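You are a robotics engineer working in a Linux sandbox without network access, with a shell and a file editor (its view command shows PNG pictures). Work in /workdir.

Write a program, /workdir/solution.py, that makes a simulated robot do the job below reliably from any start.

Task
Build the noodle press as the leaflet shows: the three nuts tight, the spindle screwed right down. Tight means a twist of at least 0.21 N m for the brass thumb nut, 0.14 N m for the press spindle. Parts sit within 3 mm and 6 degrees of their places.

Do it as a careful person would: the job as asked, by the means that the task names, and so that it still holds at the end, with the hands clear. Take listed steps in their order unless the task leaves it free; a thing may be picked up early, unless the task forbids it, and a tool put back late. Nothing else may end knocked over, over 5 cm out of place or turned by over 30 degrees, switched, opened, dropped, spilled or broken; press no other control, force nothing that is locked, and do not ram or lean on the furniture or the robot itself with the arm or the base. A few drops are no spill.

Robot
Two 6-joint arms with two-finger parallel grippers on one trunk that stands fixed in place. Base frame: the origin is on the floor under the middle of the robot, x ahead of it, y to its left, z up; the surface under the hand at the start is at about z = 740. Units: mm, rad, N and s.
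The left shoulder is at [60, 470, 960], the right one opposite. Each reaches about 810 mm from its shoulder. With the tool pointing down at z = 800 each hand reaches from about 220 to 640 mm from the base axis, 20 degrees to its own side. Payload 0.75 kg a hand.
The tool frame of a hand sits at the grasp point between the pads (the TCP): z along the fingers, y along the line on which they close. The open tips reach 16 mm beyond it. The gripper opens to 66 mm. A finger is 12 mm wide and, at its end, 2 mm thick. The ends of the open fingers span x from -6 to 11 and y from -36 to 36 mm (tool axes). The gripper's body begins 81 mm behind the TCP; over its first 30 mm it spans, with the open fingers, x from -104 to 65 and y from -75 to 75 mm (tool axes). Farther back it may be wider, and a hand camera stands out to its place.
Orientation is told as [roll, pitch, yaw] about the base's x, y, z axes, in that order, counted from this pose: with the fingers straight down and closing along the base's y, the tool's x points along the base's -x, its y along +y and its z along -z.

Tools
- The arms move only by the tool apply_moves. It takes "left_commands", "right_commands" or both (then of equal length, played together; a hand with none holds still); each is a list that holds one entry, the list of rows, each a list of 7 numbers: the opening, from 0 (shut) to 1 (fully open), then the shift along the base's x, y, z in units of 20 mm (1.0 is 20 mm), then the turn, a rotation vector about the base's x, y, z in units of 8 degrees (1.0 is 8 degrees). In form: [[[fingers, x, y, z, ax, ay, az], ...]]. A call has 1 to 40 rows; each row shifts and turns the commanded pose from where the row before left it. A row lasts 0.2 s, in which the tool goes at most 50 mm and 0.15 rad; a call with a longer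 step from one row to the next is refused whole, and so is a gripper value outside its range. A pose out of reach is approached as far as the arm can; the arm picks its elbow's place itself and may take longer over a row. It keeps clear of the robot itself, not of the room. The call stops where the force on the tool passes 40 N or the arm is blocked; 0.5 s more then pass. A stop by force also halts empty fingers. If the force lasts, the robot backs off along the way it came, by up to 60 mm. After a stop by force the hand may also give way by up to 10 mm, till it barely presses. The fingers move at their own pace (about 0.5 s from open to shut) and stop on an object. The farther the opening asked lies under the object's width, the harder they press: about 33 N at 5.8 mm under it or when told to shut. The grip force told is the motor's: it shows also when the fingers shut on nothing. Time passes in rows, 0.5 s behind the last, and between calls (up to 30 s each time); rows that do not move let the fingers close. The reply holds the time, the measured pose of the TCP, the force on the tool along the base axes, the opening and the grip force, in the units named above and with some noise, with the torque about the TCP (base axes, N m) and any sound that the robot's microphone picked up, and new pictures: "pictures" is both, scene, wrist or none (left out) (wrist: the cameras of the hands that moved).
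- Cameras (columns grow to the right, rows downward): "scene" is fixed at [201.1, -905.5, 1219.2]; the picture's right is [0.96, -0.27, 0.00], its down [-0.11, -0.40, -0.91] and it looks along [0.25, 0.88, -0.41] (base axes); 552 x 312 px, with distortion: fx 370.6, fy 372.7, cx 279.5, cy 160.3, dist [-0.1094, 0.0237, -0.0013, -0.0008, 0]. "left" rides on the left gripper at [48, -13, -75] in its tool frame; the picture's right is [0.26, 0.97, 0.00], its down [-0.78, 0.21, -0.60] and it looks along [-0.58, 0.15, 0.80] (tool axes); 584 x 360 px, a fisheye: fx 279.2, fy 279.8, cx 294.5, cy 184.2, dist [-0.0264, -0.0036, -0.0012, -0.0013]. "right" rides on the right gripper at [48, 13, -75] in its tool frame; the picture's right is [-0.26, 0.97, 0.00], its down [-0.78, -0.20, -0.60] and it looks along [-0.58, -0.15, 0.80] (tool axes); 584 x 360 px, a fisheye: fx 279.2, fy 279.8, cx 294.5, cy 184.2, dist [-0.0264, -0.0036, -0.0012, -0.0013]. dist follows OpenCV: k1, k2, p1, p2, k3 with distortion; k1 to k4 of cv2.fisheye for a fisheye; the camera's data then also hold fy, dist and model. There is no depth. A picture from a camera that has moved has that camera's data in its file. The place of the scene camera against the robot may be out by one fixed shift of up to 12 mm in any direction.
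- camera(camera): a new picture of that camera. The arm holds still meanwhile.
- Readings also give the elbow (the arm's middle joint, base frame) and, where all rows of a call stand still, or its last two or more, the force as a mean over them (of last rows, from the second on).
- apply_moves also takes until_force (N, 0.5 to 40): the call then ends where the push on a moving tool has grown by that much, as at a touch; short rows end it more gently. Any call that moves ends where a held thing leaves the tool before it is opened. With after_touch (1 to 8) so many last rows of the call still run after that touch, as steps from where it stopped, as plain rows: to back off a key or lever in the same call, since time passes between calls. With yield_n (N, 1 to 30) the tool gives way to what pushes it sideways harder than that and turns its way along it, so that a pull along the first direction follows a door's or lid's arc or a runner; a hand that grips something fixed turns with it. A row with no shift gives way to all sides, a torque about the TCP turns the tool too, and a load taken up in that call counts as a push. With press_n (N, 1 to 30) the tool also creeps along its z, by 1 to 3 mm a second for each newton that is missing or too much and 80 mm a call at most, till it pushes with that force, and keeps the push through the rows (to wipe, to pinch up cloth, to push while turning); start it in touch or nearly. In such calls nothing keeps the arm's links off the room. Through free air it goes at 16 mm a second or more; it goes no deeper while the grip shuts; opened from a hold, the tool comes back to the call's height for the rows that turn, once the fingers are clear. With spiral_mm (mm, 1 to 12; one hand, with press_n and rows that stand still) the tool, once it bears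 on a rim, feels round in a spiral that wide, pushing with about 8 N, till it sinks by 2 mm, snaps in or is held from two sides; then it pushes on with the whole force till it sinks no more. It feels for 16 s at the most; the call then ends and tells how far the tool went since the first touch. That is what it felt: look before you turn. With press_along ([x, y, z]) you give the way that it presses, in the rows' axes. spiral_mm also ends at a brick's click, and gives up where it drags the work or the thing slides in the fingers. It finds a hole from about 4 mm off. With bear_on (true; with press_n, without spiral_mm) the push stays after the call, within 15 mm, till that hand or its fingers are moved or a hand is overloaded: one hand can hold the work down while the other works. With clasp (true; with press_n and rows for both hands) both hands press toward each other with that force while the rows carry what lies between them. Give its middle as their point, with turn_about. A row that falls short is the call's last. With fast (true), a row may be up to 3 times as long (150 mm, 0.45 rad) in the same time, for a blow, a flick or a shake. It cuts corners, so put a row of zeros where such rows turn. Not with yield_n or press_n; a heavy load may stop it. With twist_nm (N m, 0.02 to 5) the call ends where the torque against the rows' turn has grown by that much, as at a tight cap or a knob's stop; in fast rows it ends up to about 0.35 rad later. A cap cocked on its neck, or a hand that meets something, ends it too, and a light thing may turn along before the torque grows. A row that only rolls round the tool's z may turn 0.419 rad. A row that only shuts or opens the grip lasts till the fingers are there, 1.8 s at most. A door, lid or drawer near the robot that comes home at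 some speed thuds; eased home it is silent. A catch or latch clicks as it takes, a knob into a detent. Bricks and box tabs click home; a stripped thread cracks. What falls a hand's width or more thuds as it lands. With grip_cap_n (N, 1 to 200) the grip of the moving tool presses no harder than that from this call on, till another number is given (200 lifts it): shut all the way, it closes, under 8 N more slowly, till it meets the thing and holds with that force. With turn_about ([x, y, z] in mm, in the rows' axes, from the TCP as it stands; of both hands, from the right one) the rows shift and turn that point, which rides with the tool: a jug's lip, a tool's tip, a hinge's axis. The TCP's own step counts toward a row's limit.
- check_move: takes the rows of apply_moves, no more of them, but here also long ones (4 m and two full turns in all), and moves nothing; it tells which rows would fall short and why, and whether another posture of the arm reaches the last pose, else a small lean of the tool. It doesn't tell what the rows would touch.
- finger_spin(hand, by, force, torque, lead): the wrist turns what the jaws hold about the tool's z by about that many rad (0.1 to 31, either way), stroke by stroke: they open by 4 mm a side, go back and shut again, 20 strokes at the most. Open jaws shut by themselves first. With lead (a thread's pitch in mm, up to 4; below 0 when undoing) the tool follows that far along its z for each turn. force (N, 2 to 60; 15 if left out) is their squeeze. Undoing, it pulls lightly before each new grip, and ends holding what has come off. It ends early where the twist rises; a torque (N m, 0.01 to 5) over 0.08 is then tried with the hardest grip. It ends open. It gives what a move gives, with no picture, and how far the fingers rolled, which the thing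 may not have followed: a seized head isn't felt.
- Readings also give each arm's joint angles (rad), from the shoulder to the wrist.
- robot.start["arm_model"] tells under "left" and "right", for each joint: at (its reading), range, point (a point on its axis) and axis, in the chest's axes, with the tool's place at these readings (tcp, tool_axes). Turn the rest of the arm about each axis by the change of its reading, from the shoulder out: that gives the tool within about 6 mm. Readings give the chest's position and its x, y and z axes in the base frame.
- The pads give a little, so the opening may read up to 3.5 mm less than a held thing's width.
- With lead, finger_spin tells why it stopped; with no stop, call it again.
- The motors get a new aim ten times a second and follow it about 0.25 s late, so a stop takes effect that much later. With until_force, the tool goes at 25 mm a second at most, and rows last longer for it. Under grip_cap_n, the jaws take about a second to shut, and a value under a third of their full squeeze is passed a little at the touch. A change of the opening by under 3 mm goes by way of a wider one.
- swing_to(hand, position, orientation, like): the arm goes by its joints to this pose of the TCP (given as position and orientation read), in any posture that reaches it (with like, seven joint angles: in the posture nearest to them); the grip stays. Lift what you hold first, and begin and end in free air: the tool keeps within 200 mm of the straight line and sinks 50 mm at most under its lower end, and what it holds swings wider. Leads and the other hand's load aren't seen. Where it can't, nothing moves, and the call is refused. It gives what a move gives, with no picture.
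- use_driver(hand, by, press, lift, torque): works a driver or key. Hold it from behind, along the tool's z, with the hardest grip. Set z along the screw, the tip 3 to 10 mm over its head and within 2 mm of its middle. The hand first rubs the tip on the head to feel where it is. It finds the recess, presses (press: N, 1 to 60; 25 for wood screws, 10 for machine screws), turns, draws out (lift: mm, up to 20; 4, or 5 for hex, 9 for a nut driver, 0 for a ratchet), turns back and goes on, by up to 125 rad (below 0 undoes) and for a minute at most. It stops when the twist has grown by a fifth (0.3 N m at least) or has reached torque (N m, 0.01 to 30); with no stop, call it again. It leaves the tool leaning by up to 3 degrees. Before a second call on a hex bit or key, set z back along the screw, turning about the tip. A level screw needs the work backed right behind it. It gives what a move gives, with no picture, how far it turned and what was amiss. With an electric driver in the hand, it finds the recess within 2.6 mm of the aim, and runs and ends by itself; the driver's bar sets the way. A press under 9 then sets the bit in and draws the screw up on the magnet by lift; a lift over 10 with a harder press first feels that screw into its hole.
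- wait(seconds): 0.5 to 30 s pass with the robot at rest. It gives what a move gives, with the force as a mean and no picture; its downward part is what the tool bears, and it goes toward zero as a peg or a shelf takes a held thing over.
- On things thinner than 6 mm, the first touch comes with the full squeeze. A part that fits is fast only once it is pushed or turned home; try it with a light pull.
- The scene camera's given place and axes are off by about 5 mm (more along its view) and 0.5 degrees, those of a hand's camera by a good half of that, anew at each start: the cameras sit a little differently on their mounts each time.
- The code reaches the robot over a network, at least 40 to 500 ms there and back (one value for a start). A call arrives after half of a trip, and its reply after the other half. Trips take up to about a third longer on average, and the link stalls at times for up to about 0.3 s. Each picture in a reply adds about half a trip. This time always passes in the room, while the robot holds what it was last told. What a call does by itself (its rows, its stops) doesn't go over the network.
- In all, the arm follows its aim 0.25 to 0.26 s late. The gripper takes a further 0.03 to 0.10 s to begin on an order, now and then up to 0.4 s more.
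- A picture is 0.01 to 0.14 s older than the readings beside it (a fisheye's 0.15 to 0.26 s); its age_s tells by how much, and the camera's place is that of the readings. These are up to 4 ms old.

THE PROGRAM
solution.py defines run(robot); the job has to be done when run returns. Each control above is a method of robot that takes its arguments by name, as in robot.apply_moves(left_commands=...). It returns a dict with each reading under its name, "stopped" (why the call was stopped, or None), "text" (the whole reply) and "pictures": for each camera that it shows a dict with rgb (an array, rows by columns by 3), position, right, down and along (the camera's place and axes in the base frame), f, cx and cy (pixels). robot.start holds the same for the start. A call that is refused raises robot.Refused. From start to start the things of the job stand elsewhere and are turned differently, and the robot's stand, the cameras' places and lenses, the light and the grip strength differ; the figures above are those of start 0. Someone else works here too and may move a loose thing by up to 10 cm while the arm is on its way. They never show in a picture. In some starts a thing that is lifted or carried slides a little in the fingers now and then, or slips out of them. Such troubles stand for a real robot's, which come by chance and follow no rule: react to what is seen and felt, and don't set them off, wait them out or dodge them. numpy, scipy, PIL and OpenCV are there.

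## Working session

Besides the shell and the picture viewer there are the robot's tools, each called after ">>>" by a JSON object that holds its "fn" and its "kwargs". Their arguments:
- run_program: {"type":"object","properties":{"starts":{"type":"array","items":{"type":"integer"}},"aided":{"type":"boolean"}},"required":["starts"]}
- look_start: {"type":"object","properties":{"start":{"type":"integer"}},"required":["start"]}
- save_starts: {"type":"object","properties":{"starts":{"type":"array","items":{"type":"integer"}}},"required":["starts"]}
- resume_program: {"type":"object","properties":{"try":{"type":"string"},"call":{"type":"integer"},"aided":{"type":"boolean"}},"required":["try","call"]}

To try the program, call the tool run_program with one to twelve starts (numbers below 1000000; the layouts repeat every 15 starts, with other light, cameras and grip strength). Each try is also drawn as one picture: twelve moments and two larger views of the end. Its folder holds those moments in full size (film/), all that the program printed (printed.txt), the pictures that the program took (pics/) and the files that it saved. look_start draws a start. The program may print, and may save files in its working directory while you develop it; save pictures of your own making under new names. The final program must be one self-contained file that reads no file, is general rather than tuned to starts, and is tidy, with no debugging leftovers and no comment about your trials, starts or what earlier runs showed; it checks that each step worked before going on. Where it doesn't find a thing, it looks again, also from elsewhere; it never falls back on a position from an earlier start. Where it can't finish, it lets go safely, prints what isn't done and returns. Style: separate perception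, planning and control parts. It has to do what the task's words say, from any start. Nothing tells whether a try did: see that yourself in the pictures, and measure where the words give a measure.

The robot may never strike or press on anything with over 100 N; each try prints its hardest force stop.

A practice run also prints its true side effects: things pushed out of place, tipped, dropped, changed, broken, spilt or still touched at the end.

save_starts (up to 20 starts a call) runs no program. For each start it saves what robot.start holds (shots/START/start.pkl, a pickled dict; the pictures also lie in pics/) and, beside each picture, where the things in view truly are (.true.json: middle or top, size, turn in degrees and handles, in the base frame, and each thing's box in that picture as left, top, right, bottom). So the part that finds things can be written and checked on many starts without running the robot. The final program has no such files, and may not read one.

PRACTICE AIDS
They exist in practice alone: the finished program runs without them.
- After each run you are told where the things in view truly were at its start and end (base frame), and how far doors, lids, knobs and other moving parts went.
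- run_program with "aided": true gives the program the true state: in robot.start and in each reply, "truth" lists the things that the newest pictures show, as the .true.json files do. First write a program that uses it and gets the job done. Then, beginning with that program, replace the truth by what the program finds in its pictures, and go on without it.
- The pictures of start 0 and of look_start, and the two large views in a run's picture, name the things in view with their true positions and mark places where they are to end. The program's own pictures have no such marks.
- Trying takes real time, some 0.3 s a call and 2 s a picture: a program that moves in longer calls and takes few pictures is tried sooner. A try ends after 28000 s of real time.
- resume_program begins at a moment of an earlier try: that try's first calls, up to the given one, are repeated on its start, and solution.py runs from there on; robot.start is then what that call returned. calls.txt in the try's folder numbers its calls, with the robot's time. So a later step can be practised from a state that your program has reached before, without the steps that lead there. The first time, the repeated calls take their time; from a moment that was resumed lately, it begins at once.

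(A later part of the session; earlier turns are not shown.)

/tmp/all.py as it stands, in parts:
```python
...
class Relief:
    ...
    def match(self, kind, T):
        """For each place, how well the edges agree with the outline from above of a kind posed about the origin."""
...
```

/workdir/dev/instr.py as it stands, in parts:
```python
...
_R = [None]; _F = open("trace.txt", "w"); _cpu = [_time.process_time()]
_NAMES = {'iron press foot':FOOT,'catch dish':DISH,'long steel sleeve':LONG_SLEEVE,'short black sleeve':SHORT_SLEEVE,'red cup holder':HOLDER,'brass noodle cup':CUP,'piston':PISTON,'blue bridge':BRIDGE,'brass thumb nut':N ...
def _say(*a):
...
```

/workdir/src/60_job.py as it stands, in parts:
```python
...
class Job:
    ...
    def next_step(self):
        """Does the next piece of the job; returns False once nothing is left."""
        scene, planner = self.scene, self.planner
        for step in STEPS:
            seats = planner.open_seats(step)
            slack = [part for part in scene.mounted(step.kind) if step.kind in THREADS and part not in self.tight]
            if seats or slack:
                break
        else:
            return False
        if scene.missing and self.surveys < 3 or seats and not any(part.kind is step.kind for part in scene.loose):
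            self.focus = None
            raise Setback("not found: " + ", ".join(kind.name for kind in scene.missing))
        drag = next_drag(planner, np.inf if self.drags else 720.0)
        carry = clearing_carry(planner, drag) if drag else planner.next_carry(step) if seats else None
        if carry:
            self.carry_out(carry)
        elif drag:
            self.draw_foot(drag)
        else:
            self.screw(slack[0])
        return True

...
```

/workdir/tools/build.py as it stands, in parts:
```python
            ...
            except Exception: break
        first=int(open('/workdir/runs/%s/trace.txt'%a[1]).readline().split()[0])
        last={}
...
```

```bash
cd /workdir; grep -v known runs/015_start47/trace.txt | cut -c1-150 | head -150
```

```text
   0    0.0 RECOVER None
  27   43.6 state, cpu 34
  27   43.6 DRAG right 1 (-48.0,24.0,0.0) (391.5,-47.5)
  30   82.5     track 0.70 press foot (418.5,-51.4,815.6) t0.2 err(3.5,-1.4,1.6) t0
  41  102.2     track 0.73 press foot (389.7,-45.8,815.9) t0.1 err(3.7,-0.8,1.9) t0
  41  102.2 state, cpu 36
  41  102.2 CARRY right catch dish (277.1,-432.9,761.5) t0.0 err(3.1,-3.9,0.5) t0 lean 25>25 w3 to (390,-46,754)  drop 0
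  43  110.4     track 0.69 catch dish (276.8,-432.4,762.3) t0.0 err(2.8,-3.4,1.3) t0
  46  116.6    close True w2.7 miss (-2.0,-0.9,-0.0)(-0.1,-0.0,-0.1)
  48  124.9     held 0.72 catch dish (386.6,-47.6,918.5) t1.8 err(2.6,-1.6,1.5) t2 slid (2.4,0.5,-1.1)(0.5,-1.7,0.6)
  48  124.9     track 0.68 press foot (389.4,-45.5,815.8) t0.3 err(3.4,-0.5,1.8) t0
  48  124.9    seat gap (2.2,1.7,-152.8)(-1.5,1.5,0.0) miss (-0.9,-0.1,-0.4)(0.0,0.1,-0.4) w2.7
  49  129.5   enter
  50  129.5     held 0.67 catch dish (388.7,-43.5,786.1) t0.5 err(3.7,-0.5,2.1) t1 slid (-0.3,-0.5,0.5)(0.2,-0.8,-0.7)
  50  129.5     track 0.48 press foot (387.4,-45.0,815.4) t0.7 err(1.4,0.0,1.4) t0
  50  129.5    seat gap (-0.6,-1.6,-20.7)(-0.5,-0.4,-0.0) miss (-1.2,1.4,2.1)(0.1,-0.2,-0.0) w2.7
  56  141.7     held 0.70 catch dish (389.3,-43.6,766.3) t1.3 err(3.3,-0.6,1.3) t0 slid (0.2,-0.0,-0.1)(0.2,0.1,0.1)
  56  141.7     track 0.63 press foot (388.8,-45.5,815.6) t0.3 err(2.8,-0.5,1.6) t0
  56  141.7    seat gap (-0.5,-1.7,-0.7)(0.0,1.0,0.0) miss (1.4,1.0,5.3)(0.3,-0.3,0.0) w2.7
  56  141.7   entered
  57  143.5    let go, miss (0.5,1.1,2.7)(0.1,-0.2,-0.0) w2.7
  60  146.4     track 0.65 press foot (389.4,-45.4,815.5) t0.2 err(3.4,-0.4,1.5) t0
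  60  146.4     seated 0.71 catch dish (389.3,-43.6,766.2) t0.7 err(3.3,-0.6,2.2) t0 gap (-0.0,1.6,0.8)(-0.0,-0.6,-0.0)
  60  146.4 state, cpu 38
  60  146.4 CARRY left long steel sleeve (389.7,199.7,780.0) t0.0 err(1.7,-0.3,0.0) t0 lean 12>12 w18 to (384,25,754)  drop 15
  63  159.2     track 0.56 long steel sleeve (390.0,201.8,782.0) t0.0 err(2.0,1.8,2.0) t0
  66  165.3    close True w17.3 miss (-0.3,1.5,-1.1)(0.2,0.1,0.6)
  67  170.4   enter
  68  170.4     held 0.59 long steel sleeve (383.9,25.4,937.5) t0.2 err(1.9,1.4,1.5) t0 slid (-1.1,-0.4,-2.3)(0.4,-0.2,-0.1)
  68  170.4     track 0.72 press foot (389.1,-44.1,814.3) t0.4 err(3.1,0.9,0.3) t0
  68  170.4    seat gap (-0.8,1.1,-154.2)(0.3,-0.1,-0.0) miss (-1.0,0.8,-1.2)(0.3,0.1,0.1) w17.3
  74  183.1     held 0.57 long steel sleeve (383.7,25.4,911.2) t2.5 err(1.7,1.4,2.2) t3 slid (1.9,0.4,-0.4)(-0.5,2.5,0.1)
  74  183.1     track 0.76 press foot (389.0,-43.8,814.2) t0.4 err(3.0,1.2,0.2) t0
  74  183.1    seat gap (-0.2,0.2,-128.1)(-2.0,-0.7,-0.0) miss (-0.6,-0.7,6.2)(-0.5,-0.1,0.1) w17.1
  74  183.1   entered
  75  187.1    let go, miss (-1.2,0.1,3.1)(-0.1,-0.2,-0.2) w17.1
  78  190.3     track 0.66 press foot (389.2,-43.8,814.6) t0.3 err(3.2,1.2,0.6) t0
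  78  190.3     seated 0.38 long steel sleeve (383.0,26.7,784.9) t0.2 err(2.0,1.7,1.9) t0 gap (-0.3,0.0,1.5)(-0.0,0.1,-0.0)
  78  190.3 state, cpu 42
  78  190.3 CARRY left long steel sleeve (289.1,183.5,780.0) t0.0 err(1.1,-0.5,-0.0) t0 lean 24>24 w18 to (332,-84,753)  drop 10
  80  198.0     track 0.51 long steel sleeve (290.5,183.1,781.2) t0.0 err(2.5,-0.9,1.2) t0
  84  206.5    close True w17.3 miss (0.7,-0.7,1.8)(-0.3,-0.4,-0.1)
  85  214.9   enter
  86  214.9     held 0.57 long steel sleeve (334.0,-84.6,937.0) t1.6 err(2.0,1.4,1.0) t1 slid (-1.9,-0.3,1.8)(0.3,-1.9,-0.1)
  86  214.9     track 0.60 press foot (388.9,-42.7,814.2) t0.4 err(2.9,2.3,0.2) t0
  86  214.9    seat gap (-4.0,2.4,-154.1)(1.2,1.6,-0.0) miss (0.8,0.3,3.1)(0.3,-0.0,0.3) w17.1
  89  220.0     held 0.53 long steel sleeve (333.6,-82.9,930.6) t0.6 err(2.6,1.1,1.6) t1 slid (-0.0,-0.1,0.1)(0.2,-0.0,-0.0)
  89  220.0     track 0.72 press foot (388.8,-42.7,814.3) t0.3 err(2.8,2.3,0.3) t0
  89  220.0    seat gap (-2.7,0.1,-147.7)(0.0,-0.4,-0.0) miss (0.8,0.1,-4.3)(0.2,0.2,0.0) w17.1
  92  225.3     held 0.54 long steel sleeve (332.4,-84.9,936.3) t0.2 err(2.4,1.1,1.3) t0 slid (-0.0,0.1,0.0)(-0.1,0.0,0.0)
  92  225.3     track 0.64 press foot (388.9,-42.8,814.4) t0.4 err(2.9,2.2,0.4) t0
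  92  225.3    seat gap (-1.6,2.0,-153.2)(0.2,0.2,-0.0) miss (0.0,-1.7,1.4)(-0.3,0.1,-0.2) w17.1
  95  230.6     held 0.57 long steel sleeve (333.5,-83.7,933.9) t0.2 err(2.5,1.3,0.9) t0 slid (0.0,0.0,-0.1)(-0.0,0.0,0.0)
  95  230.6     track 0.71 press foot (388.7,-42.7,814.1) t0.2 err(2.7,2.3,0.1) t0
  95  230.6    seat gap (-2.8,0.9,-151.3)(0.1,-0.0,-0.0) miss (0.7,-0.4,-1.1)(-0.2,-0.1,0.0) w17.1
 100  241.2     held 0.49 long steel sleeve (331.8,-82.9,911.1) t0.4 err(1.8,2.1,1.1) t1 slid (0.4,-0.0,-0.2)(-0.1,0.5,-0.0)
 100  241.2     track 0.69 press foot (389.1,-42.6,814.4) t0.4 err(3.1,2.4,0.4) t0
 100  241.2    seat gap (-0.7,0.1,-127.9)(-0.1,-0.0,0.0) miss (-0.2,0.0,6.0)(-0.3,-0.0,0.3) w17.1
 100  241.2   entered
 101  245.4    let go, miss (-1.0,-0.3,5.4)(0.0,0.0,0.2) w17.1
 104  248.4     track 0.74 press foot (389.3,-42.7,814.7) t0.2 err(3.3,2.3,0.7) t0
 104  248.4     seated 0.50 long steel sleeve (330.8,-83.2,784.5) t0.0 err(1.8,1.8,1.5) t0 gap (-0.4,-0.3,1.3)(-0.1,-0.2,-0.0)
 104  248.4 state, cpu 45
 104  248.4 CARRY left long steel sleeve (274.5,356.1,780.0) t0.0 err(0.5,0.1,-0.0) t0 lean 36>36 w18 to (453,-73,753)  drop 0
 106  258.7     track 0.55 long steel sleeve (276.4,355.6,781.7) t0.0 err(2.4,-0.4,1.7) t0
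 109  264.9    close True w17.7 miss (-1.0,0.2,0.1)(-0.2,0.1,-0.1)
 110  272.9   enter
 111  272.9     held 0.53 long steel sleeve (451.4,-70.7,932.3) t4.2 err(4.4,0.3,-0.7) t2 slid (1.2,-0.6,-0.2)(1.0,3.0,-0.6)
 111  272.9     track 0.09 press foot (389.0,-42.5,814.5) t0.0 err(3.0,2.5,0.5) t0
 111  272.9 !! SETBACK the press foot is not where it was
 111  272.9 RECOVER [389.3 -42.7 814.7]
 114  284.9     held 0.62 long steel sleeve (260.6,142.1,805.7) t0.8 err(-0.4,-0.9,-0.3) t2 slid (-0.1,0.1,0.0)(-0.2,-0.2,0.0)
 116  289.8    let go, miss (1.1,-0.3,3.0)(-0.9,-0.6,-0.3) w17.7
 119  292.6     track 0.55 long steel sleeve (260.9,142.1,781.1) t0.0 err(1.9,-1.9,1.1) t0
 128  319.9     track 0.60 short black sleeve (344.8,113.9,773.4) t0.0 err(1.8,-0.1,1.4) t0
 128  319.9     track 0.59 brass thumb nut (418.0,152.7,759.0) t0.0 err(2.0,0.7,2.0) t0
 128  319.9     track 0.53 long steel sleeve (260.3,143.5,781.8) t0.0 err(1.3,-0.5,1.8) t0
 128  319.9 state, cpu 49
 128  319.9 CARRY right long steel sleeve (260.3,143.5,781.8) t0.0 err(1.3,-0.5,1.8) t0 lean 24>24 w18 to (453,-72,753)  drop 10
 131  332.1     track 0.51 long steel sleeve (261.0,142.7,782.1) t0.0 err(2.0,-1.3,2.1) t0
 135  340.6    close True w17.1 miss (0.3,0.4,0.1)(0.0,-0.0,-0.1)
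 136  347.2   enter
 137  347.2     held 0.60 long steel sleeve (450.7,-73.4,931.9) t0.5 err(2.7,-2.4,1.9) t1 slid (0.9,0.1,-2.0)(-0.1,-0.2,0.0)
 137  347.2     track 0.57 press foot (389.5,-46.7,814.8) t0.2 err(3.5,-1.7,0.8) t0
 137  347.2    seat gap (3.1,-2.7,-148.6)(-0.0,-0.5,0.0) miss (-1.1,0.0,-5.0)(-0.3,0.6,-0.0) w17.1
 140  352.4     held 0.63 long steel sleeve (455.5,-74.0,936.6) t0.2 err(3.5,-2.0,2.6) t0 slid (-0.0,-0.0,0.0)(0.1,0.0,0.0)
 140  352.4     track 0.56 press foot (389.2,-46.5,815.1) t0.3 err(3.2,-1.5,1.1) t0
 140  352.4    seat gap (-2.4,-2.7,-152.7)(-0.1,-0.0,-0.0) miss (1.4,0.9,0.7)(0.2,-0.1,0.1) w17.1
 142  355.4     held 0.61 long steel sleeve (452.3,-75.0,935.0) t0.6 err(2.3,-2.0,2.0) t1 slid (-0.0,0.0,-0.1)(-0.0,-0.1,0.0)
 142  355.4     track 0.55 press foot (388.5,-46.8,815.3) t0.4 err(2.5,-1.8,1.3) t0
 142  355.4    seat gap (-0.1,-2.1,-150.8)(0.2,0.1,0.0) miss (-0.1,1.0,-1.2)(-0.3,-0.2,-0.2) w17.1
 148  367.9     held 0.59 long steel sleeve (452.3,-75.7,908.4) t0.9 err(2.3,-1.7,2.4) t1 slid (0.7,-0.0,-0.2)(0.0,1.1,0.0)
 148  367.9     track 0.65 press foot (389.4,-46.2,815.1) t0.3 err(3.4,-1.2,1.1) t0
 148  367.9    seat gap (1.2,0.4,-124.8)(0.6,-0.2,-0.0) miss (1.0,0.8,2.2)(0.2,-0.0,0.1) w17.1
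 148  367.9   entered
 149  372.0    let go, miss (-1.3,-0.6,-0.5)(-0.0,0.3,-0.0) w17.1
 152  375.3     track 0.74 press foot (389.1,-45.7,815.4) t0.4 err(3.1,-0.7,1.4) t0
 152  375.3     seated 0.40 long steel sleeve (452.1,-75.9,784.6) t0.1 err(2.1,-1.9,1.6) t0 gap (-0.7,-0.7,0.9)(0.3,-0.4,-0.0)
 152  375.3 state, cpu 52
 152  375.3 CARRY left red cup holder (472.0,262.0,754.1) t0.0 err(1.6,-0.0,0.1) t0 lean 12>12 w10 to (389,-46,814)  drop 5
 155  385.5     track 0.79 red cup holder (472.3,264.2,756.3) t0.0 err(1.9,2.2,2.3) t0
 160  396.4    close True w10.8 miss (-0.1,0.1,0.2)(0.3,-0.2,-0.3)
 161  402.6   enter
 162  402.6     held 0.58 red cup holder (389.2,-41.3,906.7) t2.1 err(2.6,1.4,2.7) t2 slid (2.8,-0.9,-0.5)(1.7,-1.1,-0.6)
 162  402.6     track 0.64 press foot (389.5,-43.9,814.1) t0.4 err(3.5,1.1,0.1) t0
 162  402.6    seat gap (0.5,-2.6,-90.0)(0.8,-2.0,-1.0) miss (-0.8,1.4,-3.3)(0.7,0.0,0.1) w10.8
 165  408.0     held 0.58 red cup holder (390.6,-45.6,906.7) t0.7 err(3.0,1.8,1.7) t2 slid (0.1,-0.1,-0.1)(0.3,0.1,-0.0)
 165  408.0     track 0.67 press foot (389.5,-43.7,814.5) t0.5 err(3.5,1.3,0.5) t0
 165  408.0    seat gap (-1.1,1.8,-89.7)(-0.1,-0.3,0.0) miss (-0.2,-1.2,-2.2)(0.1,0.1,-0.0) w10.6
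 171  420.6     held 0.58 red cup holder (393.4,-48.1,894.6) t1.3 err(2.7,1.4,1.6) t0 slid (0.3,-0.1,0.6)(1.3,-0.3,-0.4)
 171  420.6     track 0.72 press foot (389.6,-44.0,814.4) t0.5 err(3.6,1.0,0.4) t0
 171  420.6    seat gap (-3.8,4.2,-77.8)(1.8,-0.4,-0.5) miss (2.5,-3.5,15.7)(-1.5,-0.8,0.3) w10.8
 171  420.6    wiggle, miss (2.5,-3.5,15.7)(-1.5,-0.8,0.3)
 173  426.3     held 0.56 red cup holder (393.7,-48.5,894.8) t1.3 err(3.3,1.5,1.8) t0 slid (0.1,-0.1,-1.2)(0.1,0.6,-1.1)
 173  426.3     track 0.73 press foot (389.6,-43.7,814.4) t0.5 err(3.6,1.3,0.4) t0
 173  426.3    seat gap (-4.1,4.9,-77.9)(1.7,-0.5,-1.4) miss (2.6,-4.1,14.4)(-2.1,-1.0,0.3) w10.8
 173  426.3    wiggle, miss (2.6,-4.1,14.4)(-2.1,-1.0,0.3)
 175  430.4     held 0.56 red cup holder (389.6,-43.5,905.8) t1.4 err(3.0,1.2,1.8) t2 slid (-0.0,0.1,-0.1)(-0.7,-0.2,-0.7)
 175  430.4     track 0.64 press foot (389.5,-44.0,814.2) t0.5 err(3.5,1.0,0.2) t0
 175  430.4    seat gap (0.1,-0.6,-89.1)(-0.3,-1.1,-2.3) miss (-1.6,0.7,-3.8)(0.2,0.2,0.2) w10.8
 178  435.8     held 0.76 red cup holder (390.8,-45.6,903.6) t1.8 err(3.0,0.5,1.6) t1 slid (0.0,0.0,0.5)(-1.1,1.3,-2.2)
 178  435.8     track 0.71 press foot (389.5,-44.0,814.3) t0.4 err(3.5,1.0,0.3) t0
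 178  435.8    seat gap (-1.3,1.5,-86.8)(-1.3,0.6,-2.3) miss (-0.0,-0.1,-4.5)(0.2,0.3,-0.2) w10.8
 181  441.2     held 0.75 red cup holder (392.3,-46.1,914.2) t0.3 err(3.2,1.5,1.2) t0 slid (0.0,0.1,0.1)(0.1,-0.0,-0.2)
 181  441.2     track 0.72 press foot (389.5,-44.0,814.4) t0.4 err(3.5,1.0,0.4) t0
 181  441.2    seat gap (-2.8,2.1,-97.3)(0.5,0.3,-0.2) miss (1.2,-1.1,5.1)(-0.5,-0.3,-0.0) w10.8
 184  446.6     held 0.77 red cup holder (390.5,-44.8,909.9) t0.2 err(3.5,1.7,0.9) t0 slid (-0.0,-0.0,-0.0)(0.0,-0.0,0.0)
 184  446.6     track 0.70 press foot (389.5,-43.9,814.3) t0.5 err(3.5,1.1,0.3) t0
 184  446.6    seat gap (-1.0,0.9,-93.1)(0.3,0.1,-0.1) miss (-0.2,-0.1,1.0)(-0.1,0.0,0.2) w10.8
 188  454.8     held 0.76 red cup holder (391.2,-45.4,893.3) t0.3 err(3.2,1.2,1.3) t0 slid (0.1,-0.0,0.2)(0.5,0.6,-0.1)
 188  454.8     track 0.73 press foot (389.9,-44.3,814.1) t0.3 err(3.9,0.7,0.1) t0
 188  454.8    seat gap (-1.3,1.1,-76.7)(0.1,0.2,-0.1) miss (0.1,-0.2,14.2)(-0.9,-0.5,0.1) w10.8
 188  454.8    wiggle, miss (0.1,-0.2,14.2)(-0.9,-0.5,0.1)
 190  460.4     held 0.74 red cup holder (388.9,-43.1,867.7) t0.6 err(2.9,1.4,0.7) t1 slid (-0.1,0.1,0.0)(-0.6,-1.2,-0.1)
 190  460.4     track 0.76 press foot (389.7,-44.4,814.3) t0.4 err(3.7,0.6,0.3) t0
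 190  460.4    seat gap (0.8,-1.3,-50.9)(-0.0,-0.4,0.1) miss (-2.1,1.9,-10.8)(0.5,0.4,0.0) w10.8
 190  460.4   entered
 191  463.5    let go, miss (-0.9,0.9,1.6)(0.0,0.1,0.0) w10.8
 194  466.4     track 0.76 press foot (390.1,-44.3,816.0) t0.1 err(4.1,0.7,2.0) t0
 194  466.4     seated 0.76 red cup holder (390.0,-44.1,819.9) t0.2 err(4.0,0.4,2.9) t0 gap (-0.1,0.2,1.4)(0.2,0.1,0.3)
 194  466.4 state, cpu 57
 194  466.4 CARRY right brass cup (257.3,-248.4,775.0) t0.0 err(2.3,-3.4,-0.0) t0 lean 12>12 w55 to (390,-44,794)  drop 5
 197  479.6     track 0.59 brass cup (258.4,-246.5,774.4) t0.0 err(3.4,-1.5,-0.6) t0
 201  488.5    close True w55.9 miss (-0.2,-0.3,-1.2)(-0.1,0.2,0.0)
 204  500.5     held 0.68 brass cup (387.8,-46.7,929.6) t3.1 err(1.8,-1.7,1.6) t1 slid (-0.6,-0.3,-3.4)(0.2,-2.3,0.0)
 204  500.5     track 0.49 press foot (388.0,-45.9,814.7) t0.1 err(2.0,-0.9,0.7) t0
 204  500.5     track 0.40 red cup holder (388.1,-45.7,817.4) t0.5 err(2.0,-1.2,0.4) t0
 204  500.5    seat gap (1.6,1.5,-111.5)(1.3,-2.9,-0.0) miss (-0.6,-3.2,-4.9)(-0.3,0.8,0.0) w55.9
 205  504.4   enter
 206  504.4     held 0.68 brass cup (388.2,-43.6,860.6) t0.6 err(1.2,-0.6,0.6) t2 slid (0.1,-0.0,0.0)(0.0,0.1,-0.0)
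```

View /workdir/runs/015_start51/film.png

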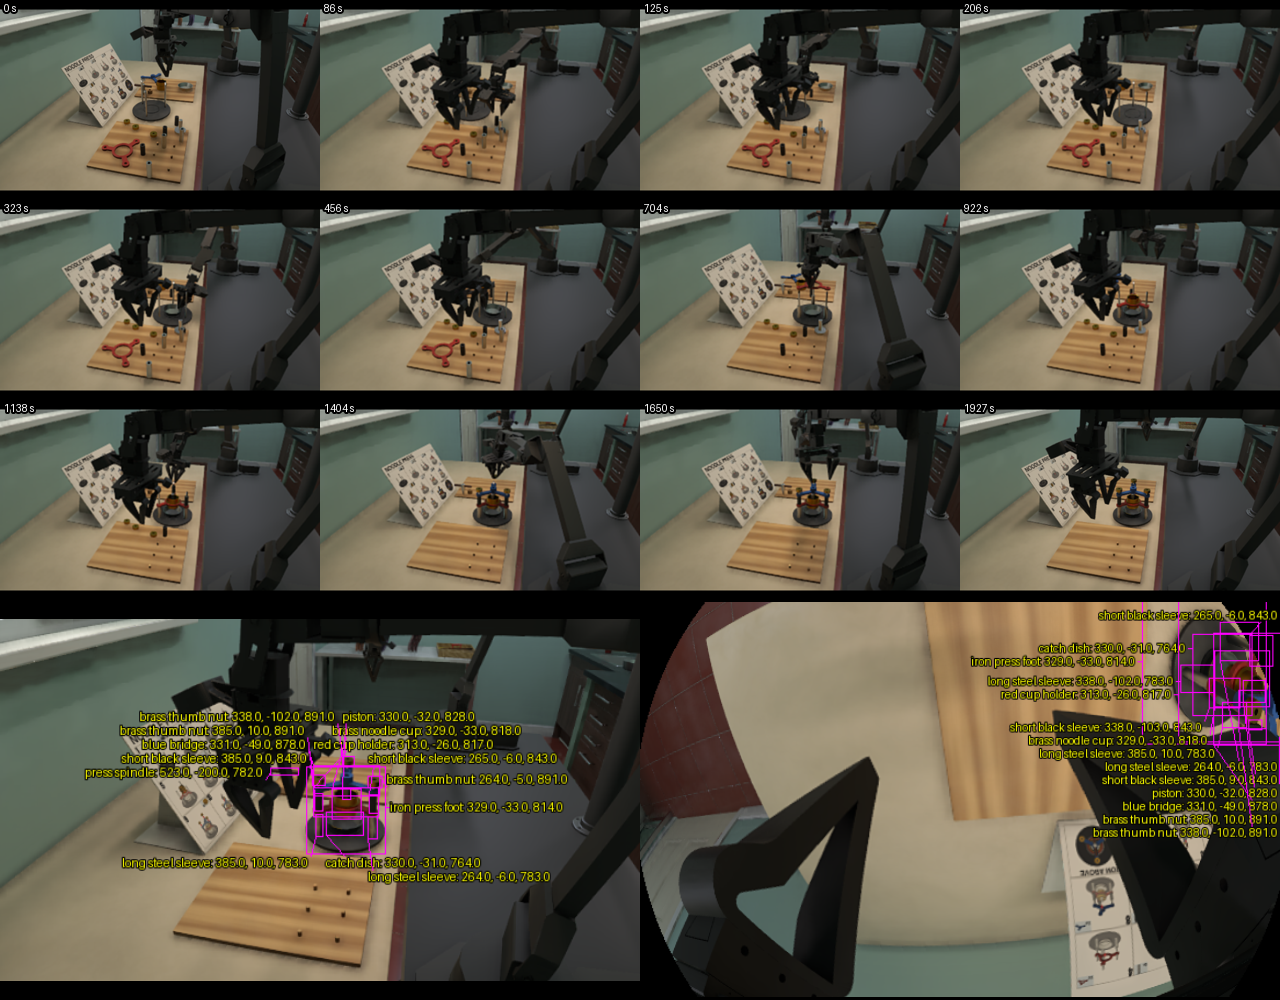

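```bash
cd /workdir && cat > tools/tr.py <<'EOF'
"""tr.py RUN [N | a-b]: compact trace: steps and the N lines before each setback, or the calls a..b"""
import sys,re
L=[l.rstrip() for l in open('/workdir/runs/%s/trace.txt'%sys.argv[1])]
def sh(l):
    for a,b in (('long steel sleeve','long'),('short black sleeve','short'),('red cup holder','holder'),('brass thumb nut','nut'),('press foot','foot'),('catch dish','dish'),('brass cup','cup'),('blue bridge','bridge'),('press spindle','spindle'),('; the commanded pose is now the measured one',''),('-0.0','0'),('.0,',','),('.0)',')')): l=l.replace(a,b)
    return re.sub(r' +',' ',re.sub(r'^ *(\d+) +(\d+)\.\d',r'\1 \2s',l))[:170]
a=sys.argv[2] if len(sys.argv)>2 else '4'
if '-' in a:
    lo,hi=map(int,a.split('-'))
    for l in L:
        if re.match(r' *\d+ ',l) and lo<=int(l.split()[0])<=hi and ('known' not in l or len(sys.argv)>3): print(sh(l))
else:
    n=int(a); keep=set()
    L=[l for l in L if 'known' not in l and 'state' not in l]
    for i,l in enumerate(L):
        if re.search('DRAG|SCREW|END|Traceback|Error',l): keep.add(i)
        if 'SETBACK' in l:
            keep|=set(range(i-n*('not found:' not in l),i+1))
            c=[j for j in range(i) if re.search('CARRY|SCREW|DRAG',L[j])]
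            if c: keep.add(c[-1])
    for i in sorted(keep): print(sh(L[i]))
EOF
python tools/tr.py 015_start47 2; echo; python tools/tr.py 015_start54 3
```

```text
27 43s DRAG right 1 (-48,24,0) (391.5,-47.5)
104 248s CARRY left long (274.5,356.1,780) t0.0 err(0.5,0.1,0) t0 lean 36>36 w18 to (453,-73,753) drop 0
111 272s held 0.53 long (451.4,-70.7,932.3) t4.2 err(4.4,0.3,-0.7) t2 slid (1.2,-0.6,-0.2)(1,3,-0.6)
111 272s track 0.09 foot (389,-42.5,814.5) t0.0 err(3,2.5,0.5) t0
111 272s !! SETBACK the foot is not where it was
218 525s CARRY left piston (383,389.7,771) t0.0 err(1,0.7,0) t0 lean 24>24 w16 to (388,-46,797) drop 5
239 576s track 0.73 foot (388,-44.7,814.5) t0.1 err(2,0.3,0.5) t0
239 576s seated 0.55 piston (388.5,-45.2,831.1) t0.5 err(2.5,-0.2,3.1) t0 gap (-0.2,0.2,4.2)(0.3,0.6,0)
239 576s !! SETBACK the piston does not sit in its place
309 742s CARRY left short (392.5,322.5,772.5) t0.0 err(1.5,0.5,0.5) t0 lean 36>36 w18 to (453,-73,821) drop 0
317 768s held 0.61 short (452.3,-71.9,926.2) t1.3 err(2.3,2.1,1.2) t2 slid (-1.3,-0.2,-2.6)(0.3,-0.1,-0.2)
317 768s track 0.10 foot (389,-42.6,814.5) t0.0 err(3,2.4,0.5) t0
317 768s !! SETBACK the foot is not where it was
334 813s CARRY left short (481,212.9,773.9) t0.0 err(2,-0.1,1.9) t0 lean 36>36 w18 to (453,-73,821) drop 0
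341 834s held 0.61 short (453.3,-70.5,919.4) t1.5 err(3.3,2.5,0.4) t2 slid (-0.5,-0.4,-0.3)(0.7,-0.1,-0.4)
341 834s track 0.17 foot (389,-42.6,814.5) t0.0 err(3,2.4,0.5) t0
341 834s !! SETBACK the foot is not where it was
358 879s CARRY left short (480.7,213.4,774.1) t0.0 err(1.7,0.4,2.1) t0 lean 36>36 w18 to (453,-73,821) drop 0
366 901s held 0.61 short (454.6,-70.6,926.5) t1.4 err(2.6,2.4,0.5) t2 slid (-0.3,-0.5,-0.3)(0.7,-0.1,-0.5)
366 901s track 0.04 foot (389,-42.6,814.5) t0.0 err(3,2.4,0.5) t0
366 901s !! SETBACK the foot is not where it was
382 944s CARRY left short (479.9,212.8,774) t0.0 err(1.9,-0.2,2) t0 lean 36>36 w18 to (453,-73,821) drop 0
390 967s held 0.61 short (453.7,-74.4,924.7) t4.2 err(4.7,0.6,-1.3) t1 slid (-2.1,0.2,-0.4)(0.2,3.4,-0.4)
390 967s track 0.09 foot (389,-42.6,814.5) t0.0 err(3,2.4,0.5) t0
390 967s !! SETBACK the foot is not where it was
406 1010s CARRY left short (481,214.1,774.7) t0.0 err(2,0.1,2.7) t0 lean 36>36 w18 to (453,-73,821) drop 0
414 1032s held 0.64 short (453.4,-72.6,929.7) t1.3 err(2.4,2.4,0.7) t1 slid (0.6,-0.6,1.4)(1,-0.5,-0.6)
414 1032s track 0.09 foot (389,-42.6,814.5) t0.0 err(3,2.4,0.5) t0
414 1032s !! SETBACK the foot is not where it was
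431 1078s CARRY left short (480.1,213.3,774.3) t0.0 err(2.1,0.3,2.3) t0 lean 36>36 w18 to (453,-73,821) drop 0
438 1098s held 0.60 short (453.4,-74.9,919.2) t5.3 err(4.4,0.1,-0.8) t2 slid (-2.4,0.3,-1.2)(-0.1,3.9,0)
438 1098s track 0.18 foot (389,-42.6,814.5) t0.0 err(3,2.4,0.5) t0
438 1098s !! SETBACK the foot is not where it was
455 1143s CARRY left short (483,211.5,773.5) t0.0 err(2,0.5,1.5) t0 lean 36>36 w18 to (453,-73,821) drop 0
464 1169s held 0.61 short (455,-74.1,924.7) t3.8 err(4,-0.1,-1.3) t1 slid (-1.4,0.2,0.5)(0.2,2.8,0)
464 1169s track 0.08 foot (389,-42.6,814.5) t0.0 err(3,2.4,0.5) t0
464 1169s !! SETBACK the foot is not where it was
480 1212s CARRY left short (481.3,212.9,773.8) t0.0 err(1.3,-0.1,1.8) t0 lean 36>36 w18 to (453,-73,821) drop 0
488 1234s held 0.59 short (456.1,-73.4,923.2) t4.4 err(5.1,0.6,-1.8) t1 slid (-2,0.1,0.7)(0.5,3.4,-0.5)
488 1234s track 0.09 foot (389,-42.6,814.5) t0.0 err(3,2.4,0.5) t0
488 1234s !! SETBACK the foot is not where it was
504 1277s CARRY left short (483.7,212.5,773.7) t0.0 err(1.7,0.5,1.7) t0 lean 36>36 w18 to (453,-73,821) drop 0
513 1303s held 0.61 short (455.7,-71.9,922.1) t4.5 err(4.7,0.1,-0.9) t1 slid (-1.8,0.1,-1.3)(0.4,3.5,-0.3)
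513 1303s track 0.08 foot (389,-42.6,814.5) t0.0 err(3,2.4,0.5) t0
513 1303s !! SETBACK the foot is not where it was
530 1349s CARRY left short (480.6,214.1,773.4) t0.0 err(1.6,0.1,1.4) t0 lean 36>36 w18 to (453,-73,821) drop 0
537 1370s held 0.64 short (453,-70,918.4) t1.0 err(3,2,0.4) t1 slid (-0.3,-0.2,1.1)(0.2,-0.5,-0.2)
537 1370s track 0.21 foot (389,-42.6,814.5) t0.0 err(3,2.4,0.5) t0
537 1370s !! SETBACK the foot is not where it was
545 1392s END cpu 115

42 107s DRAG right 0 (-144,-24,0) (356.5,-81.5)
44 112s track 0.66 foot (467.8,-103.8,813.5) t0.0 err(2.8,-3.8,-0.5) t0
48 121s stopped: stopped in row 11 (right hand): the held thing left the tool ['(0.09,-0.17,01)'] {}
48 121s !! SETBACK the right arm was stopped in row 11 (right hand): the held thing left the tool
58 141s DRAG right 0 (-120,-16,0) (359.7,-82.9)
177 412s CARRY left holder (523.5,210.7,754) t0.0 err(4.1,-1.3,0) t0 lean 24>24 w10 to (370,-85,814) drop 15
179 420s track 0.70 holder (524.2,209.8,755) t0.0 err(4.8,-2.2,1) t0
183 428s close True w10.1 miss (1.5,0.3,0.7)(-0.2,-0.3,0.2)
184 430s stopped: stopped in row 6 (left hand): the held thing left the tool ['(03,0.09,0.00)'] {}
184 430s !! SETBACK the left arm was stopped in row 6 (left hand): the held thing left the tool
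195 457s CARRY left holder (526.2,210,754.1) t0.0 err(2.6,-1.1,0.1) t0 lean 24>24 w10 to (370,-85,814) drop 15
197 463s track 0.70 holder (527.7,208.5,755) t0.0 err(4.2,-2.6,1) t0
201 471s close True w9.8 miss (0.7,0.8,2.5)(0,-0.2,0.2)
202 473s stopped: stopped in row 4 (left hand): the held thing left the tool ['(0.02,0.04,0.00)'] {}
202 473s !! SETBACK the left arm was stopped in row 4 (left hand): the held thing left the tool
213 500s track 0.57 short (533.7,335.7,750.9) t88.4 err(2.7,-1.3,1.9) t90
213 500s CARRY left holder (525.6,206.3,754.1) t0.0 err(2.7,-0.9,0.1) t0 lean 24>24 w10 to (370,-85,814) drop 15
215 505s track 0.02 holder (525.6,206.3,754.1) t0.0 err(66.7,-10.9,0.1) t0
215 505s !! SETBACK the holder is not where it was
226 532s CARRY left holder (462.1,216.2,754.1) t0.0 err(3.2,-1.1,0.1) t0 lean 24>24 w10 to (370,-85,814) drop 15
228 543s track 0.69 holder (462.7,218.1,754.2) t0.0 err(3.8,0.8,0.2) t0
233 553s close True w9.8 miss (1.8,0.1,2.1)(-0.3,-0.5,0.3)
234 555s stopped: stopped in row 6 (left hand): the held thing left the tool ['(0.05,0.06,0.07)'] {}
234 555s !! SETBACK the left arm was stopped in row 6 (left hand): the held thing left the tool
244 578s CARRY left holder (457.4,220.4,754.1) t0.0 err(2.5,-0.5,0.1) t0 lean 24>24 w10 to (370,-85,814) drop 15
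253 608s track 0.64 foot (370.2,-85.7,815.5) t0.1 err(2.2,-2.7,1.5) t0
253 608s seat gap (1.5,-0.6,-77.3)(-4.5,-0.8,-1.4) miss (-2.9,0.6,-11)(2.3,1.8,-0.2) w9.8
255 612s stopped: stopped in row 5 (left hand): the held thing left the tool ['(05,04,03)'] {}
255 612s !! SETBACK the left arm was stopped in row 5 (left hand): the held thing left the tool
294 695s !! SETBACK not found: holder
327 767s !! SETBACK not found: holder
360 837s !! SETBACK not found: holder
393 908s !! SETBACK not found: holder
426 981s !! SETBACK not found: holder
459 1052s !! SETBACK not found: holder
465 1086s END cpu 204
```

```bash
cd /workdir && python tools/tr.py 015_start51 4; echo; python tools/tr.py 015_start55 3
```

```text
42 113s DRAG right 0 (-88,56,0) (360.6,-29.9)
55 139s DRAG right 0 (-48,16,0) (326.9,-31.1)
69 166s DRAG left 0 (-24,0,0) (324.4,-31.5)
84 198s CARRY right dish (306,-318.9,761.5) t0.0 err(7,2.1,0.5) t0 lean 25>25 w3 to (333,-25,751) drop 0
163 374s held 0.77 dish (332.1,-21.2,768.6) t4.3 err(2.1,4.8,1.6) t4 slid (0,-0.8,-1.1)(1.7,-0.9,-0.4)
163 374s track 0.60 foot (331.3,-29.9,814.6) t0.6 err(2.3,3.1,0.6) t0
163 374s seat gap (-1,-8.9,-4)(-3.2,1.8,0) miss (3.5,4.7,7.1)(1,-0.4,0) w2.4
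163 374s wiggle, miss (3.5,4.7,7.1)(1,-0.4,0)
164 377s !! SETBACK the dish does not go into its place
272 637s track 0.77 foot (334,-24.9,814.4) t1.0 err(5,8.1,0.4) t0
272 637s seated 0.46 long (343.6,-94.1,782) t0.3 err(5.6,7.9,-1) t0 gap (0.2,-0.1,0.2)(-0.5,-0.7,0)
272 637s CARRY left holder (469.3,269,754) t0.0 err(-1.1,7,0) t0 lean 0>1 w10 to (334,-25,813) drop 0
274 644s track 0.05 holder (469.3,269,754) t0.0 err(23.9,-9.7,0) t0
274 644s !! SETBACK the holder is not where it was
307 725s CARRY right cup (444.4,-289.2,776.4) t0.0 err(6.4,3.8,1.4) t0 lean 12>12 w55 to (333,-27,792) drop 5
339 807s entered
340 809s let go, miss (0.9,-1.2,1.4)(0.1,0,-0.5) w55.9
343 812s track 0.69 foot (330.7,-27.8,813.9) t0.1 err(1.7,5.2,-0.1) t0
343 812s seated 0.68 cup (331,-27.2,820.6) t0.7 err(2,4.8,2.6) t0 gap (-0.2,0.4,3.2)(0.5,0.3,0)
343 812s !! SETBACK the cup does not sit in its place
354 840s CARRY right cup (331.7,-28.1,820.5) t1.5 err(2.7,3.9,2.5) t0 lean 10>12 w55 to (332,-28,793) drop 5
373 894s entered
374 896s let go, miss (1,-1,2.5)(0.2,-0.2,-0.3) w55.5
377 900s track 0.67 foot (330.2,-27.5,813.9) t0.2 err(1.2,5.5,-0.1) t0
377 900s seated 0.71 cup (329.9,-26.9,821) t0.5 err(1.9,5.1,3) t0 gap (-0.5,0.4,3.6)(0.3,0.3,0)
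377 900s !! SETBACK the cup does not sit in its place
563 1338s CARRY left nut (378,152.3,761.6) t0.0 err(0,3.3,4.6) t0 lean 24>24 w28 to (343,-96,882) drop 0
596 1416s track 0.68 foot (332.9,-24.6,813.8) t0.2 err(3.9,8.4,-0.2) t0
596 1416s seat gap (-7.4,4,0.3)(1,3,0) miss (2.9,-1.3,7.4)(-0.7,-0.7,0.2) w27.3
596 1416s wiggle, miss (2.9,-1.3,7.4)(-0.7,-0.7,0.2)
597 1420s stopped: stopped in row 15 (left hand): the held thing left the tool ['(0.03,0.01,01)'] {}
597 1420s !! SETBACK the left arm was stopped in row 15 (left hand): the held thing left the tool
636 1502s !! SETBACK not found: nut
669 1570s !! SETBACK not found: nut
702 1635s !! SETBACK not found: nut
735 1703s !! SETBACK not found: nut
768 1768s !! SETBACK not found: nut
801 1835s !! SETBACK not found: nut
834 1903s !! SETBACK not found: nut
840 1926s END cpu 216

42 105s DRAG right 1 (-112,0,0) (384.5,-29.8)
57 138s DRAG right 2 (-32,24,0) (379.7,-23.6)
71 164s CARRY right dish (382.6,-385.2,761.6) t0.0 err(3.6,10.8,0.6) t0 lean 25>25 w3 to (385,-32,752) drop 0
139 314s track 0.46 foot (388.1,-31.8,814.8) t0.7 err(6.1,-0.8,0.8) t0
139 314s seat gap (-5.9,-6.1,-2.9)(-2.6,2.6,0) miss (4.2,4.4,6.4)(0.6,-0.8,-0.1) w3.1
139 314s wiggle, miss (4.2,4.4,6.4)(0.6,-0.8,-0.1)
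140 317s !! SETBACK the dish does not go into its place
156 360s track 0.62 cup (307.6,-256.8,775.5) t0.0 err(2.6,0.2,0.5) t0
156 360s CARRY right dish (433.3,-291,761.7) t0.0 err(3.3,0,0.7) t0 lean 27>27 w3 to (388,-33,753) drop 0
159 374s track 0.08 dish (433.3,-291,761.7) t0.0 err(-71.7,-42,0.7) t0
159 374s !! SETBACK the dish is not where it was
169 396s CARRY right dish (508.6,-248.3,761.5) t0.0 err(3.6,0.7,0.5) t0 lean 27>27 w3 to (388,-33,753) drop 0
244 573s track 0.63 foot (386.2,-32.6,814.2) t0.5 err(4.2,-1.6,0.2) t0
244 573s seat gap (-1.5,-2.9,-1.6)(-0.6,0,0) miss (1.1,0.6,4.3)(0.1,-0.1,-0.1) w2.3
244 573s wiggle, miss (1.1,0.6,4.3)(0.1,-0.1,-0.1)
245 577s !! SETBACK the dish does not go into its place
262 622s CARRY right dish (453.4,-291.5,762.3) t0.0 err(3.4,-0.5,1.3) t0 lean 27>28 w3 to (387,-32,753) drop 0
324 770s track 0.56 foot (387.3,-32.4,814.5) t0.3 err(4.3,-1.4,0.5) t0
324 770s seat gap (-0.9,-3.9,-1.9)(-1.8,0.2,0) miss (2.1,1.7,5.8)(0.4,-0.2,0.1) w2.7
324 770s wiggle, miss (2.1,1.7,5.8)(0.4,-0.2,0.1)
325 773s !! SETBACK the dish does not go into its place
341 816s CARRY right dish (452.8,-292,761.9) t0.0 err(3.8,0,0.9) t0 lean 27>27 w3 to (388,-32,753) drop 0
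408 971s track 0.45 foot (387.9,-32,814.7) t0.4 err(4.9,-1,0.7) t0
408 971s seat gap (-4.3,-5.9,-3.2)(-2.7,2.1,0) miss (2.9,4.3,6)(0.8,-0.7,0) w2.7
408 971s wiggle, miss (2.9,4.3,6)(0.8,-0.7,0)
409 975s !! SETBACK the dish does not go into its place
459 1097s CARRY left long (428,407.5,780) t0.0 err(2,3.5,0) t0 lean 12>12 w18 to (418,31,753) drop 15
477 1146s let go, miss (-0.3,0.3,2.8)(0,0.1,0.1) w17.2
480 1149s track 0.75 foot (386,-30.2,814.8) t0.6 err(3,0.8,0.8) t0
480 1149s seated 0.45 long (416.5,34.3,784.5) t0.1 err(2.5,2.3,1.5) t0 gap (-3.2,3,1.5)(0.5,0.2,0)
480 1149s !! SETBACK the long does not sit in its place
521 1246s CARRY left long (298.7,292.6,780) t0.0 err(1.7,2.6,0) t0 lean 12>12 w18 to (416,34,754) drop 30
609 1439s track 0.75 foot (385.4,-30.2,815.5) t0.9 err(2.4,0.8,1.5) t0
609 1439s seat gap (2.5,-1.1,-112.8)(3.1,0.6,0) miss (-0.1,2.6,-8.2)(0.9,0.5,-0.3) w17.2
609 1439s wiggle, miss (-0.1,2.6,-8.2)(0.9,0.5,-0.3)
610 1443s !! SETBACK the long does not go into its place
682 1624s CARRY left holder (521.9,314.7,754.6) t0.0 err(1.5,2.7,0.6) t0 lean 12>12 w10 to (387,-32,813) drop 0
701 1676s seat gap (-1.1,-0.6,-68.7)(11.6,-5.4,-0.7) miss (3,1.5,2)(-0.3,-0.5,-0.2) w10.5
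701 1676s entered
702 1678s stopped: stopped in row 7 (left hand): the force on the tool passed its limit at 40 N (the readings are from after the stop) ['(0.00,03,0.01)'] {}
702 1678s !! SETBACK the left arm was stopped in row 7 (left hand): the force on the tool passed its limit at 40 N (the readings are from after the stop)
702 1678s RECOVER [386.8 -31.9 814.6]
703 1681s stopped: stopped in row 9 (left hand): the held thing left the tool ['(0.09,03,0.01)'] {}
703 1681s !! SETBACK the left arm was stopped in row 9 (left hand): the held thing left the tool
742 1769s !! SETBACK not found: holder
775 1852s !! SETBACK not found: holder
808 1933s !! SETBACK not found: holder
814 1970s END cpu 218
```

```bash
cd /workdir && python tools/tr.py 015_start51 42-125; python tools/tr.py 015_start51 165-215 | grep -v -e held -e foot
```

```text
42 113s track 0.61 short (370.4,-203.6,772.8) t0.0 err(5.4,3.4,0.8) t0
42 113s state, cpu 40
42 113s DRAG right 0 (-88,56,0) (360.6,-29.9)
44 118s track 0.74 foot (442.6,-47,814.3) t0.2 err(4.6,6,0.3) t0
55 139s track 0.79 foot (374.4,-49.5,814.1) t0.4 err(4.4,4.5,0.1) t0
55 139s state, cpu 41
55 139s DRAG right 0 (-48,16,0) (326.9,-31.1)
57 143s track 0.77 foot (374.5,-48.9,814) t0.3 err(4.5,5.1,0) t0
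69 166s track 0.76 foot (346.1,-37.1,813.9) t0.2 err(4.1,4.9,-0.1) t0
69 166s state, cpu 42
69 166s DRAG left 0 (-24,0,0) (324.4,-31.5)
72 177s track 0.75 foot (346.8,-34.9,812.5) t0.5 err(4.8,7.1,-1.5) t0
84 198s track 0.77 foot (333.1,-25.8,812.9) t0.5 err(4.1,7.2,-1.1) t0
84 198s state, cpu 43
84 198s CARRY right dish (306,-318.9,761.5) t0.0 err(7,2.1,0.5) t0 lean 25>25 w3 to (333,-25,751) drop 0
87 209s track 0.75 dish (305.4,-318.6,762.7) t0.0 err(6.4,2.4,1.7) t0
91 218s close True w2.4 miss (-0.4,-0.7,1)(-0.3,-0.3,-0.1)
94 228s held 0.72 dish (333.9,-29.2,914) t0.4 err(2.9,5.8,2) t0 slid (2.9,0.6,0.4)(0.2,-0.1,0.2)
94 228s track 0.69 foot (331.5,-26.8,815.7) t0.4 err(2.5,6.2,1.7) t0
94 228s seat gap (-2.5,1.9,-148.3)(-0.7,0.1,0) miss (-0.4,-2.9,-0.7)(-0.4,-0.2,-0.1) w2.2
95 233s enter
96 233s held 0.74 dish (331,-25.3,782.6) t0.7 err(2,5.7,1.6) t1 slid (0.1,0.2,-0.2)(-0.1,0.2,0.1)
96 233s track 0.54 foot (329.4,-28.7,814) t1.1 err(0.4,4.3,0) t0
96 233s seat gap (-0.7,-2.5,-18.6)(1.4,-0.9,0) miss (0,0.1,-1.2)(-0.1,0.1,0) w2.2
99 238s held 0.76 dish (330,-27.2,782.1) t1.0 err(2,5.8,2.1) t1 slid (0,0,0)(0,0,0)
99 238s track 0.53 foot (331.9,-29.1,814.7) t0.2 err(2.9,3.9,0.7) t0
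99 238s seat gap (1.7,-1.8,-17.4)(-0.2,0.9,0) miss (0.7,-0.9,-0.4)(-0.2,0,0.2) w2.2
105 251s held 0.75 dish (332.4,-24.3,767.6) t2.6 err(1.4,5.7,1.6) t2 slid (-0.1,-0.7,-0.7)(1.4,-0.4,-0.2)
105 251s track 0.61 foot (331.7,-29.1,814.9) t0.3 err(2.7,3.9,0.9) t0
105 251s seat gap (-0.9,-5,-2.7)(-1.9,1.3,0) miss (1,2.6,6.1)(0.9,-0.4,0) w2.2
105 251s wiggle, miss (1,2.6,6.1)(0.9,-0.4,0)
107 256s held 0.76 dish (333.4,-22,768) t3.6 err(2.4,5,2) t3 slid (0,-0.5,-0.1)(0.7,-0.4,0.1)
107 256s track 0.59 foot (331.6,-29.5,814.8) t0.4 err(2.6,3.5,0.8) t0
107 256s seat gap (-2.1,-7.7,-3.2)(-2.8,1.6,0) miss (2,4.8,6.1)(1.1,-0.5,0) w2.4
107 256s wiggle, miss (2,4.8,6.1)(1.1,-0.5,0)
109 260s held 0.75 dish (330.8,-26.6,781.9) t0.8 err(1.8,5.4,1.9) t0 slid (-0.2,1,0.6)(-1.8,0.3,0.1)
109 260s track 0.52 foot (332.2,-29.1,814.6) t0.1 err(3.2,3.9,0.6) t0
109 260s seat gap (1.2,-2.6,-17.3)(-0.8,0.1,0) miss (-0.2,0.2,-1.7)(0.1,0,0.1) w2.2
111 263s held 0.74 dish (331.6,-27.7,782.4) t0.2 err(1.6,5.3,1.4) t1 slid (0,0,0.1)(-0.1,0,0)
111 263s track 0.53 foot (330.7,-28.9,814) t0.6 err(1.7,4.1,0) t0
111 263s seat gap (-0.4,-0.8,-18.4)(0.4,-0.6,0) miss (-0.1,-0.3,-0.6)(0,0,-0.3) w2.2
117 275s held 0.75 dish (332.6,-25,767.2) t1.9 err(1.6,6,2.2) t1 slid (0,-0.3,0)(0.4,-0.2,-0.1)
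117 275s track 0.65 foot (330.9,-28.8,814.9) t0.4 err(1.9,4.2,0.9) t0
117 275s seat gap (-1.7,-3.7,-2.3)(-1.2,0.8,0) miss (1.9,1.5,7.1)(0.8,-0.3,-0.6) w2.2
117 275s wiggle, miss (1.9,1.5,7.1)(0.8,-0.3,-0.6)
119 281s held 0.75 dish (332.6,-23.6,767.7) t3.2 err(1.6,5.4,1.7) t3 slid (0.2,-0.6,-0.8)(1.3,-0.1,-0.3)
119 281s track 0.62 foot (332,-29.4,814.8) t0.4 err(3,3.6,0.8) t0
119 281s seat gap (-1,-5.9,-3)(-2.1,2,0) miss (1.5,3.2,6.9)(0.9,-0.2,-0.6) w2.4
119 281s wiggle, miss (1.5,3.2,6.9)(0.9,-0.2,-0.6)
121 285s held 0.74 dish (329.6,-27.1,781.1) t0.8 err(1.6,4.9,2.1) t1 slid (-0.1,0.9,0.8)(-1.6,0.4,0.1)
121 285s track 0.56 foot (330,-29.3,814.1) t1.2 err(1,3.7,0.1) t0
121 285s seat gap (1,-1.2,-16.9)(0.6,0,0) miss (-1.1,-0.1,-1.4)(0,0.1,-0.1) w2.2
170 398s let go, miss (-0.9,-0.7,3)(0.1,0.4,-0.1) w2.2
173 401s track 0.77 dish (379.1,-406.3,762.4) t0.0 err(7.1,1.7,1.4) t0
181 417s track 0.79 dish (380.9,-405.4,763.4) t0.0 err(8.9,2.6,2.4) t0
181 417s track 0.70 bridge (533.4,-431.4,764.6) t0.0 err(7.7,5.8,2.6) t0
181 417s track 0.69 cup (444.4,-289.2,776.4) t0.0 err(6.4,3.8,1.4) t0
181 417s state, cpu 53
181 417s CARRY right dish (380.9,-405.4,763.4) t0.0 err(8.9,2.6,2.4) t0 lean 27>27 w3 to (332,-29,753) drop 0
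184 432s track 0.80 dish (378.9,-406.5,762.3) t0.0 err(6.9,1.5,1.3) t0
187 438s close True w2.5 miss (-1.4,1.8,0.5)(0.1,-0.3,0.3)
189 445s seat gap (0,-3.6,-150.4)(-0.3,0.3,0) miss (-0.1,-0.1,-0.6)(-0.3,-0.4,0.2) w2.5
190 450s enter
191 450s seat gap (0.3,-2.1,-17.3)(-0.4,-0.3,0) miss (0.6,0.8,-0.3)(0.2,-0.1,0.1) w2.5
197 462s seat gap (-0.5,-1,-0.7)(0.2,0.1,0) miss (2.2,0.4,4.3)(0.1,-0.3,0) w2.5
197 462s entered
198 464s let go, miss (2,1.7,3.5)(0.1,-0.2,0) w2.5
201 467s seated 0.81 dish (331.3,-28.5,764.7) t0.6 err(1.3,2.5,0.7) t0 gap (1.1,1.6,0.6)(0,0.6,0)
201 467s state, cpu 57
201 467s CARRY left long (339.3,358,780) t0.0 err(-2.7,6,0) t0 lean 0>0 w18 to (265,-4,753) drop 20
204 481s track 0.54 long (338.5,359.9,781.8) t0.0 err(-3.5,7.9,1.8) t0
208 490s close True w17.6 miss (-0.8,1,-0.7)(0.1,0.2,0.2)
209 497s enter
210 497s seat gap (1.3,3.5,-150.1)(0.4,-0.1,0) miss (0.3,1.4,-4.4)(0.4,0,0.4) w17.6
213 502s seat gap (-1.7,1.2,-148.8)(-0.3,0.1,0) miss (-0.3,0.2,-3.1)(0.1,-0.1,-0.2) w17.6
```

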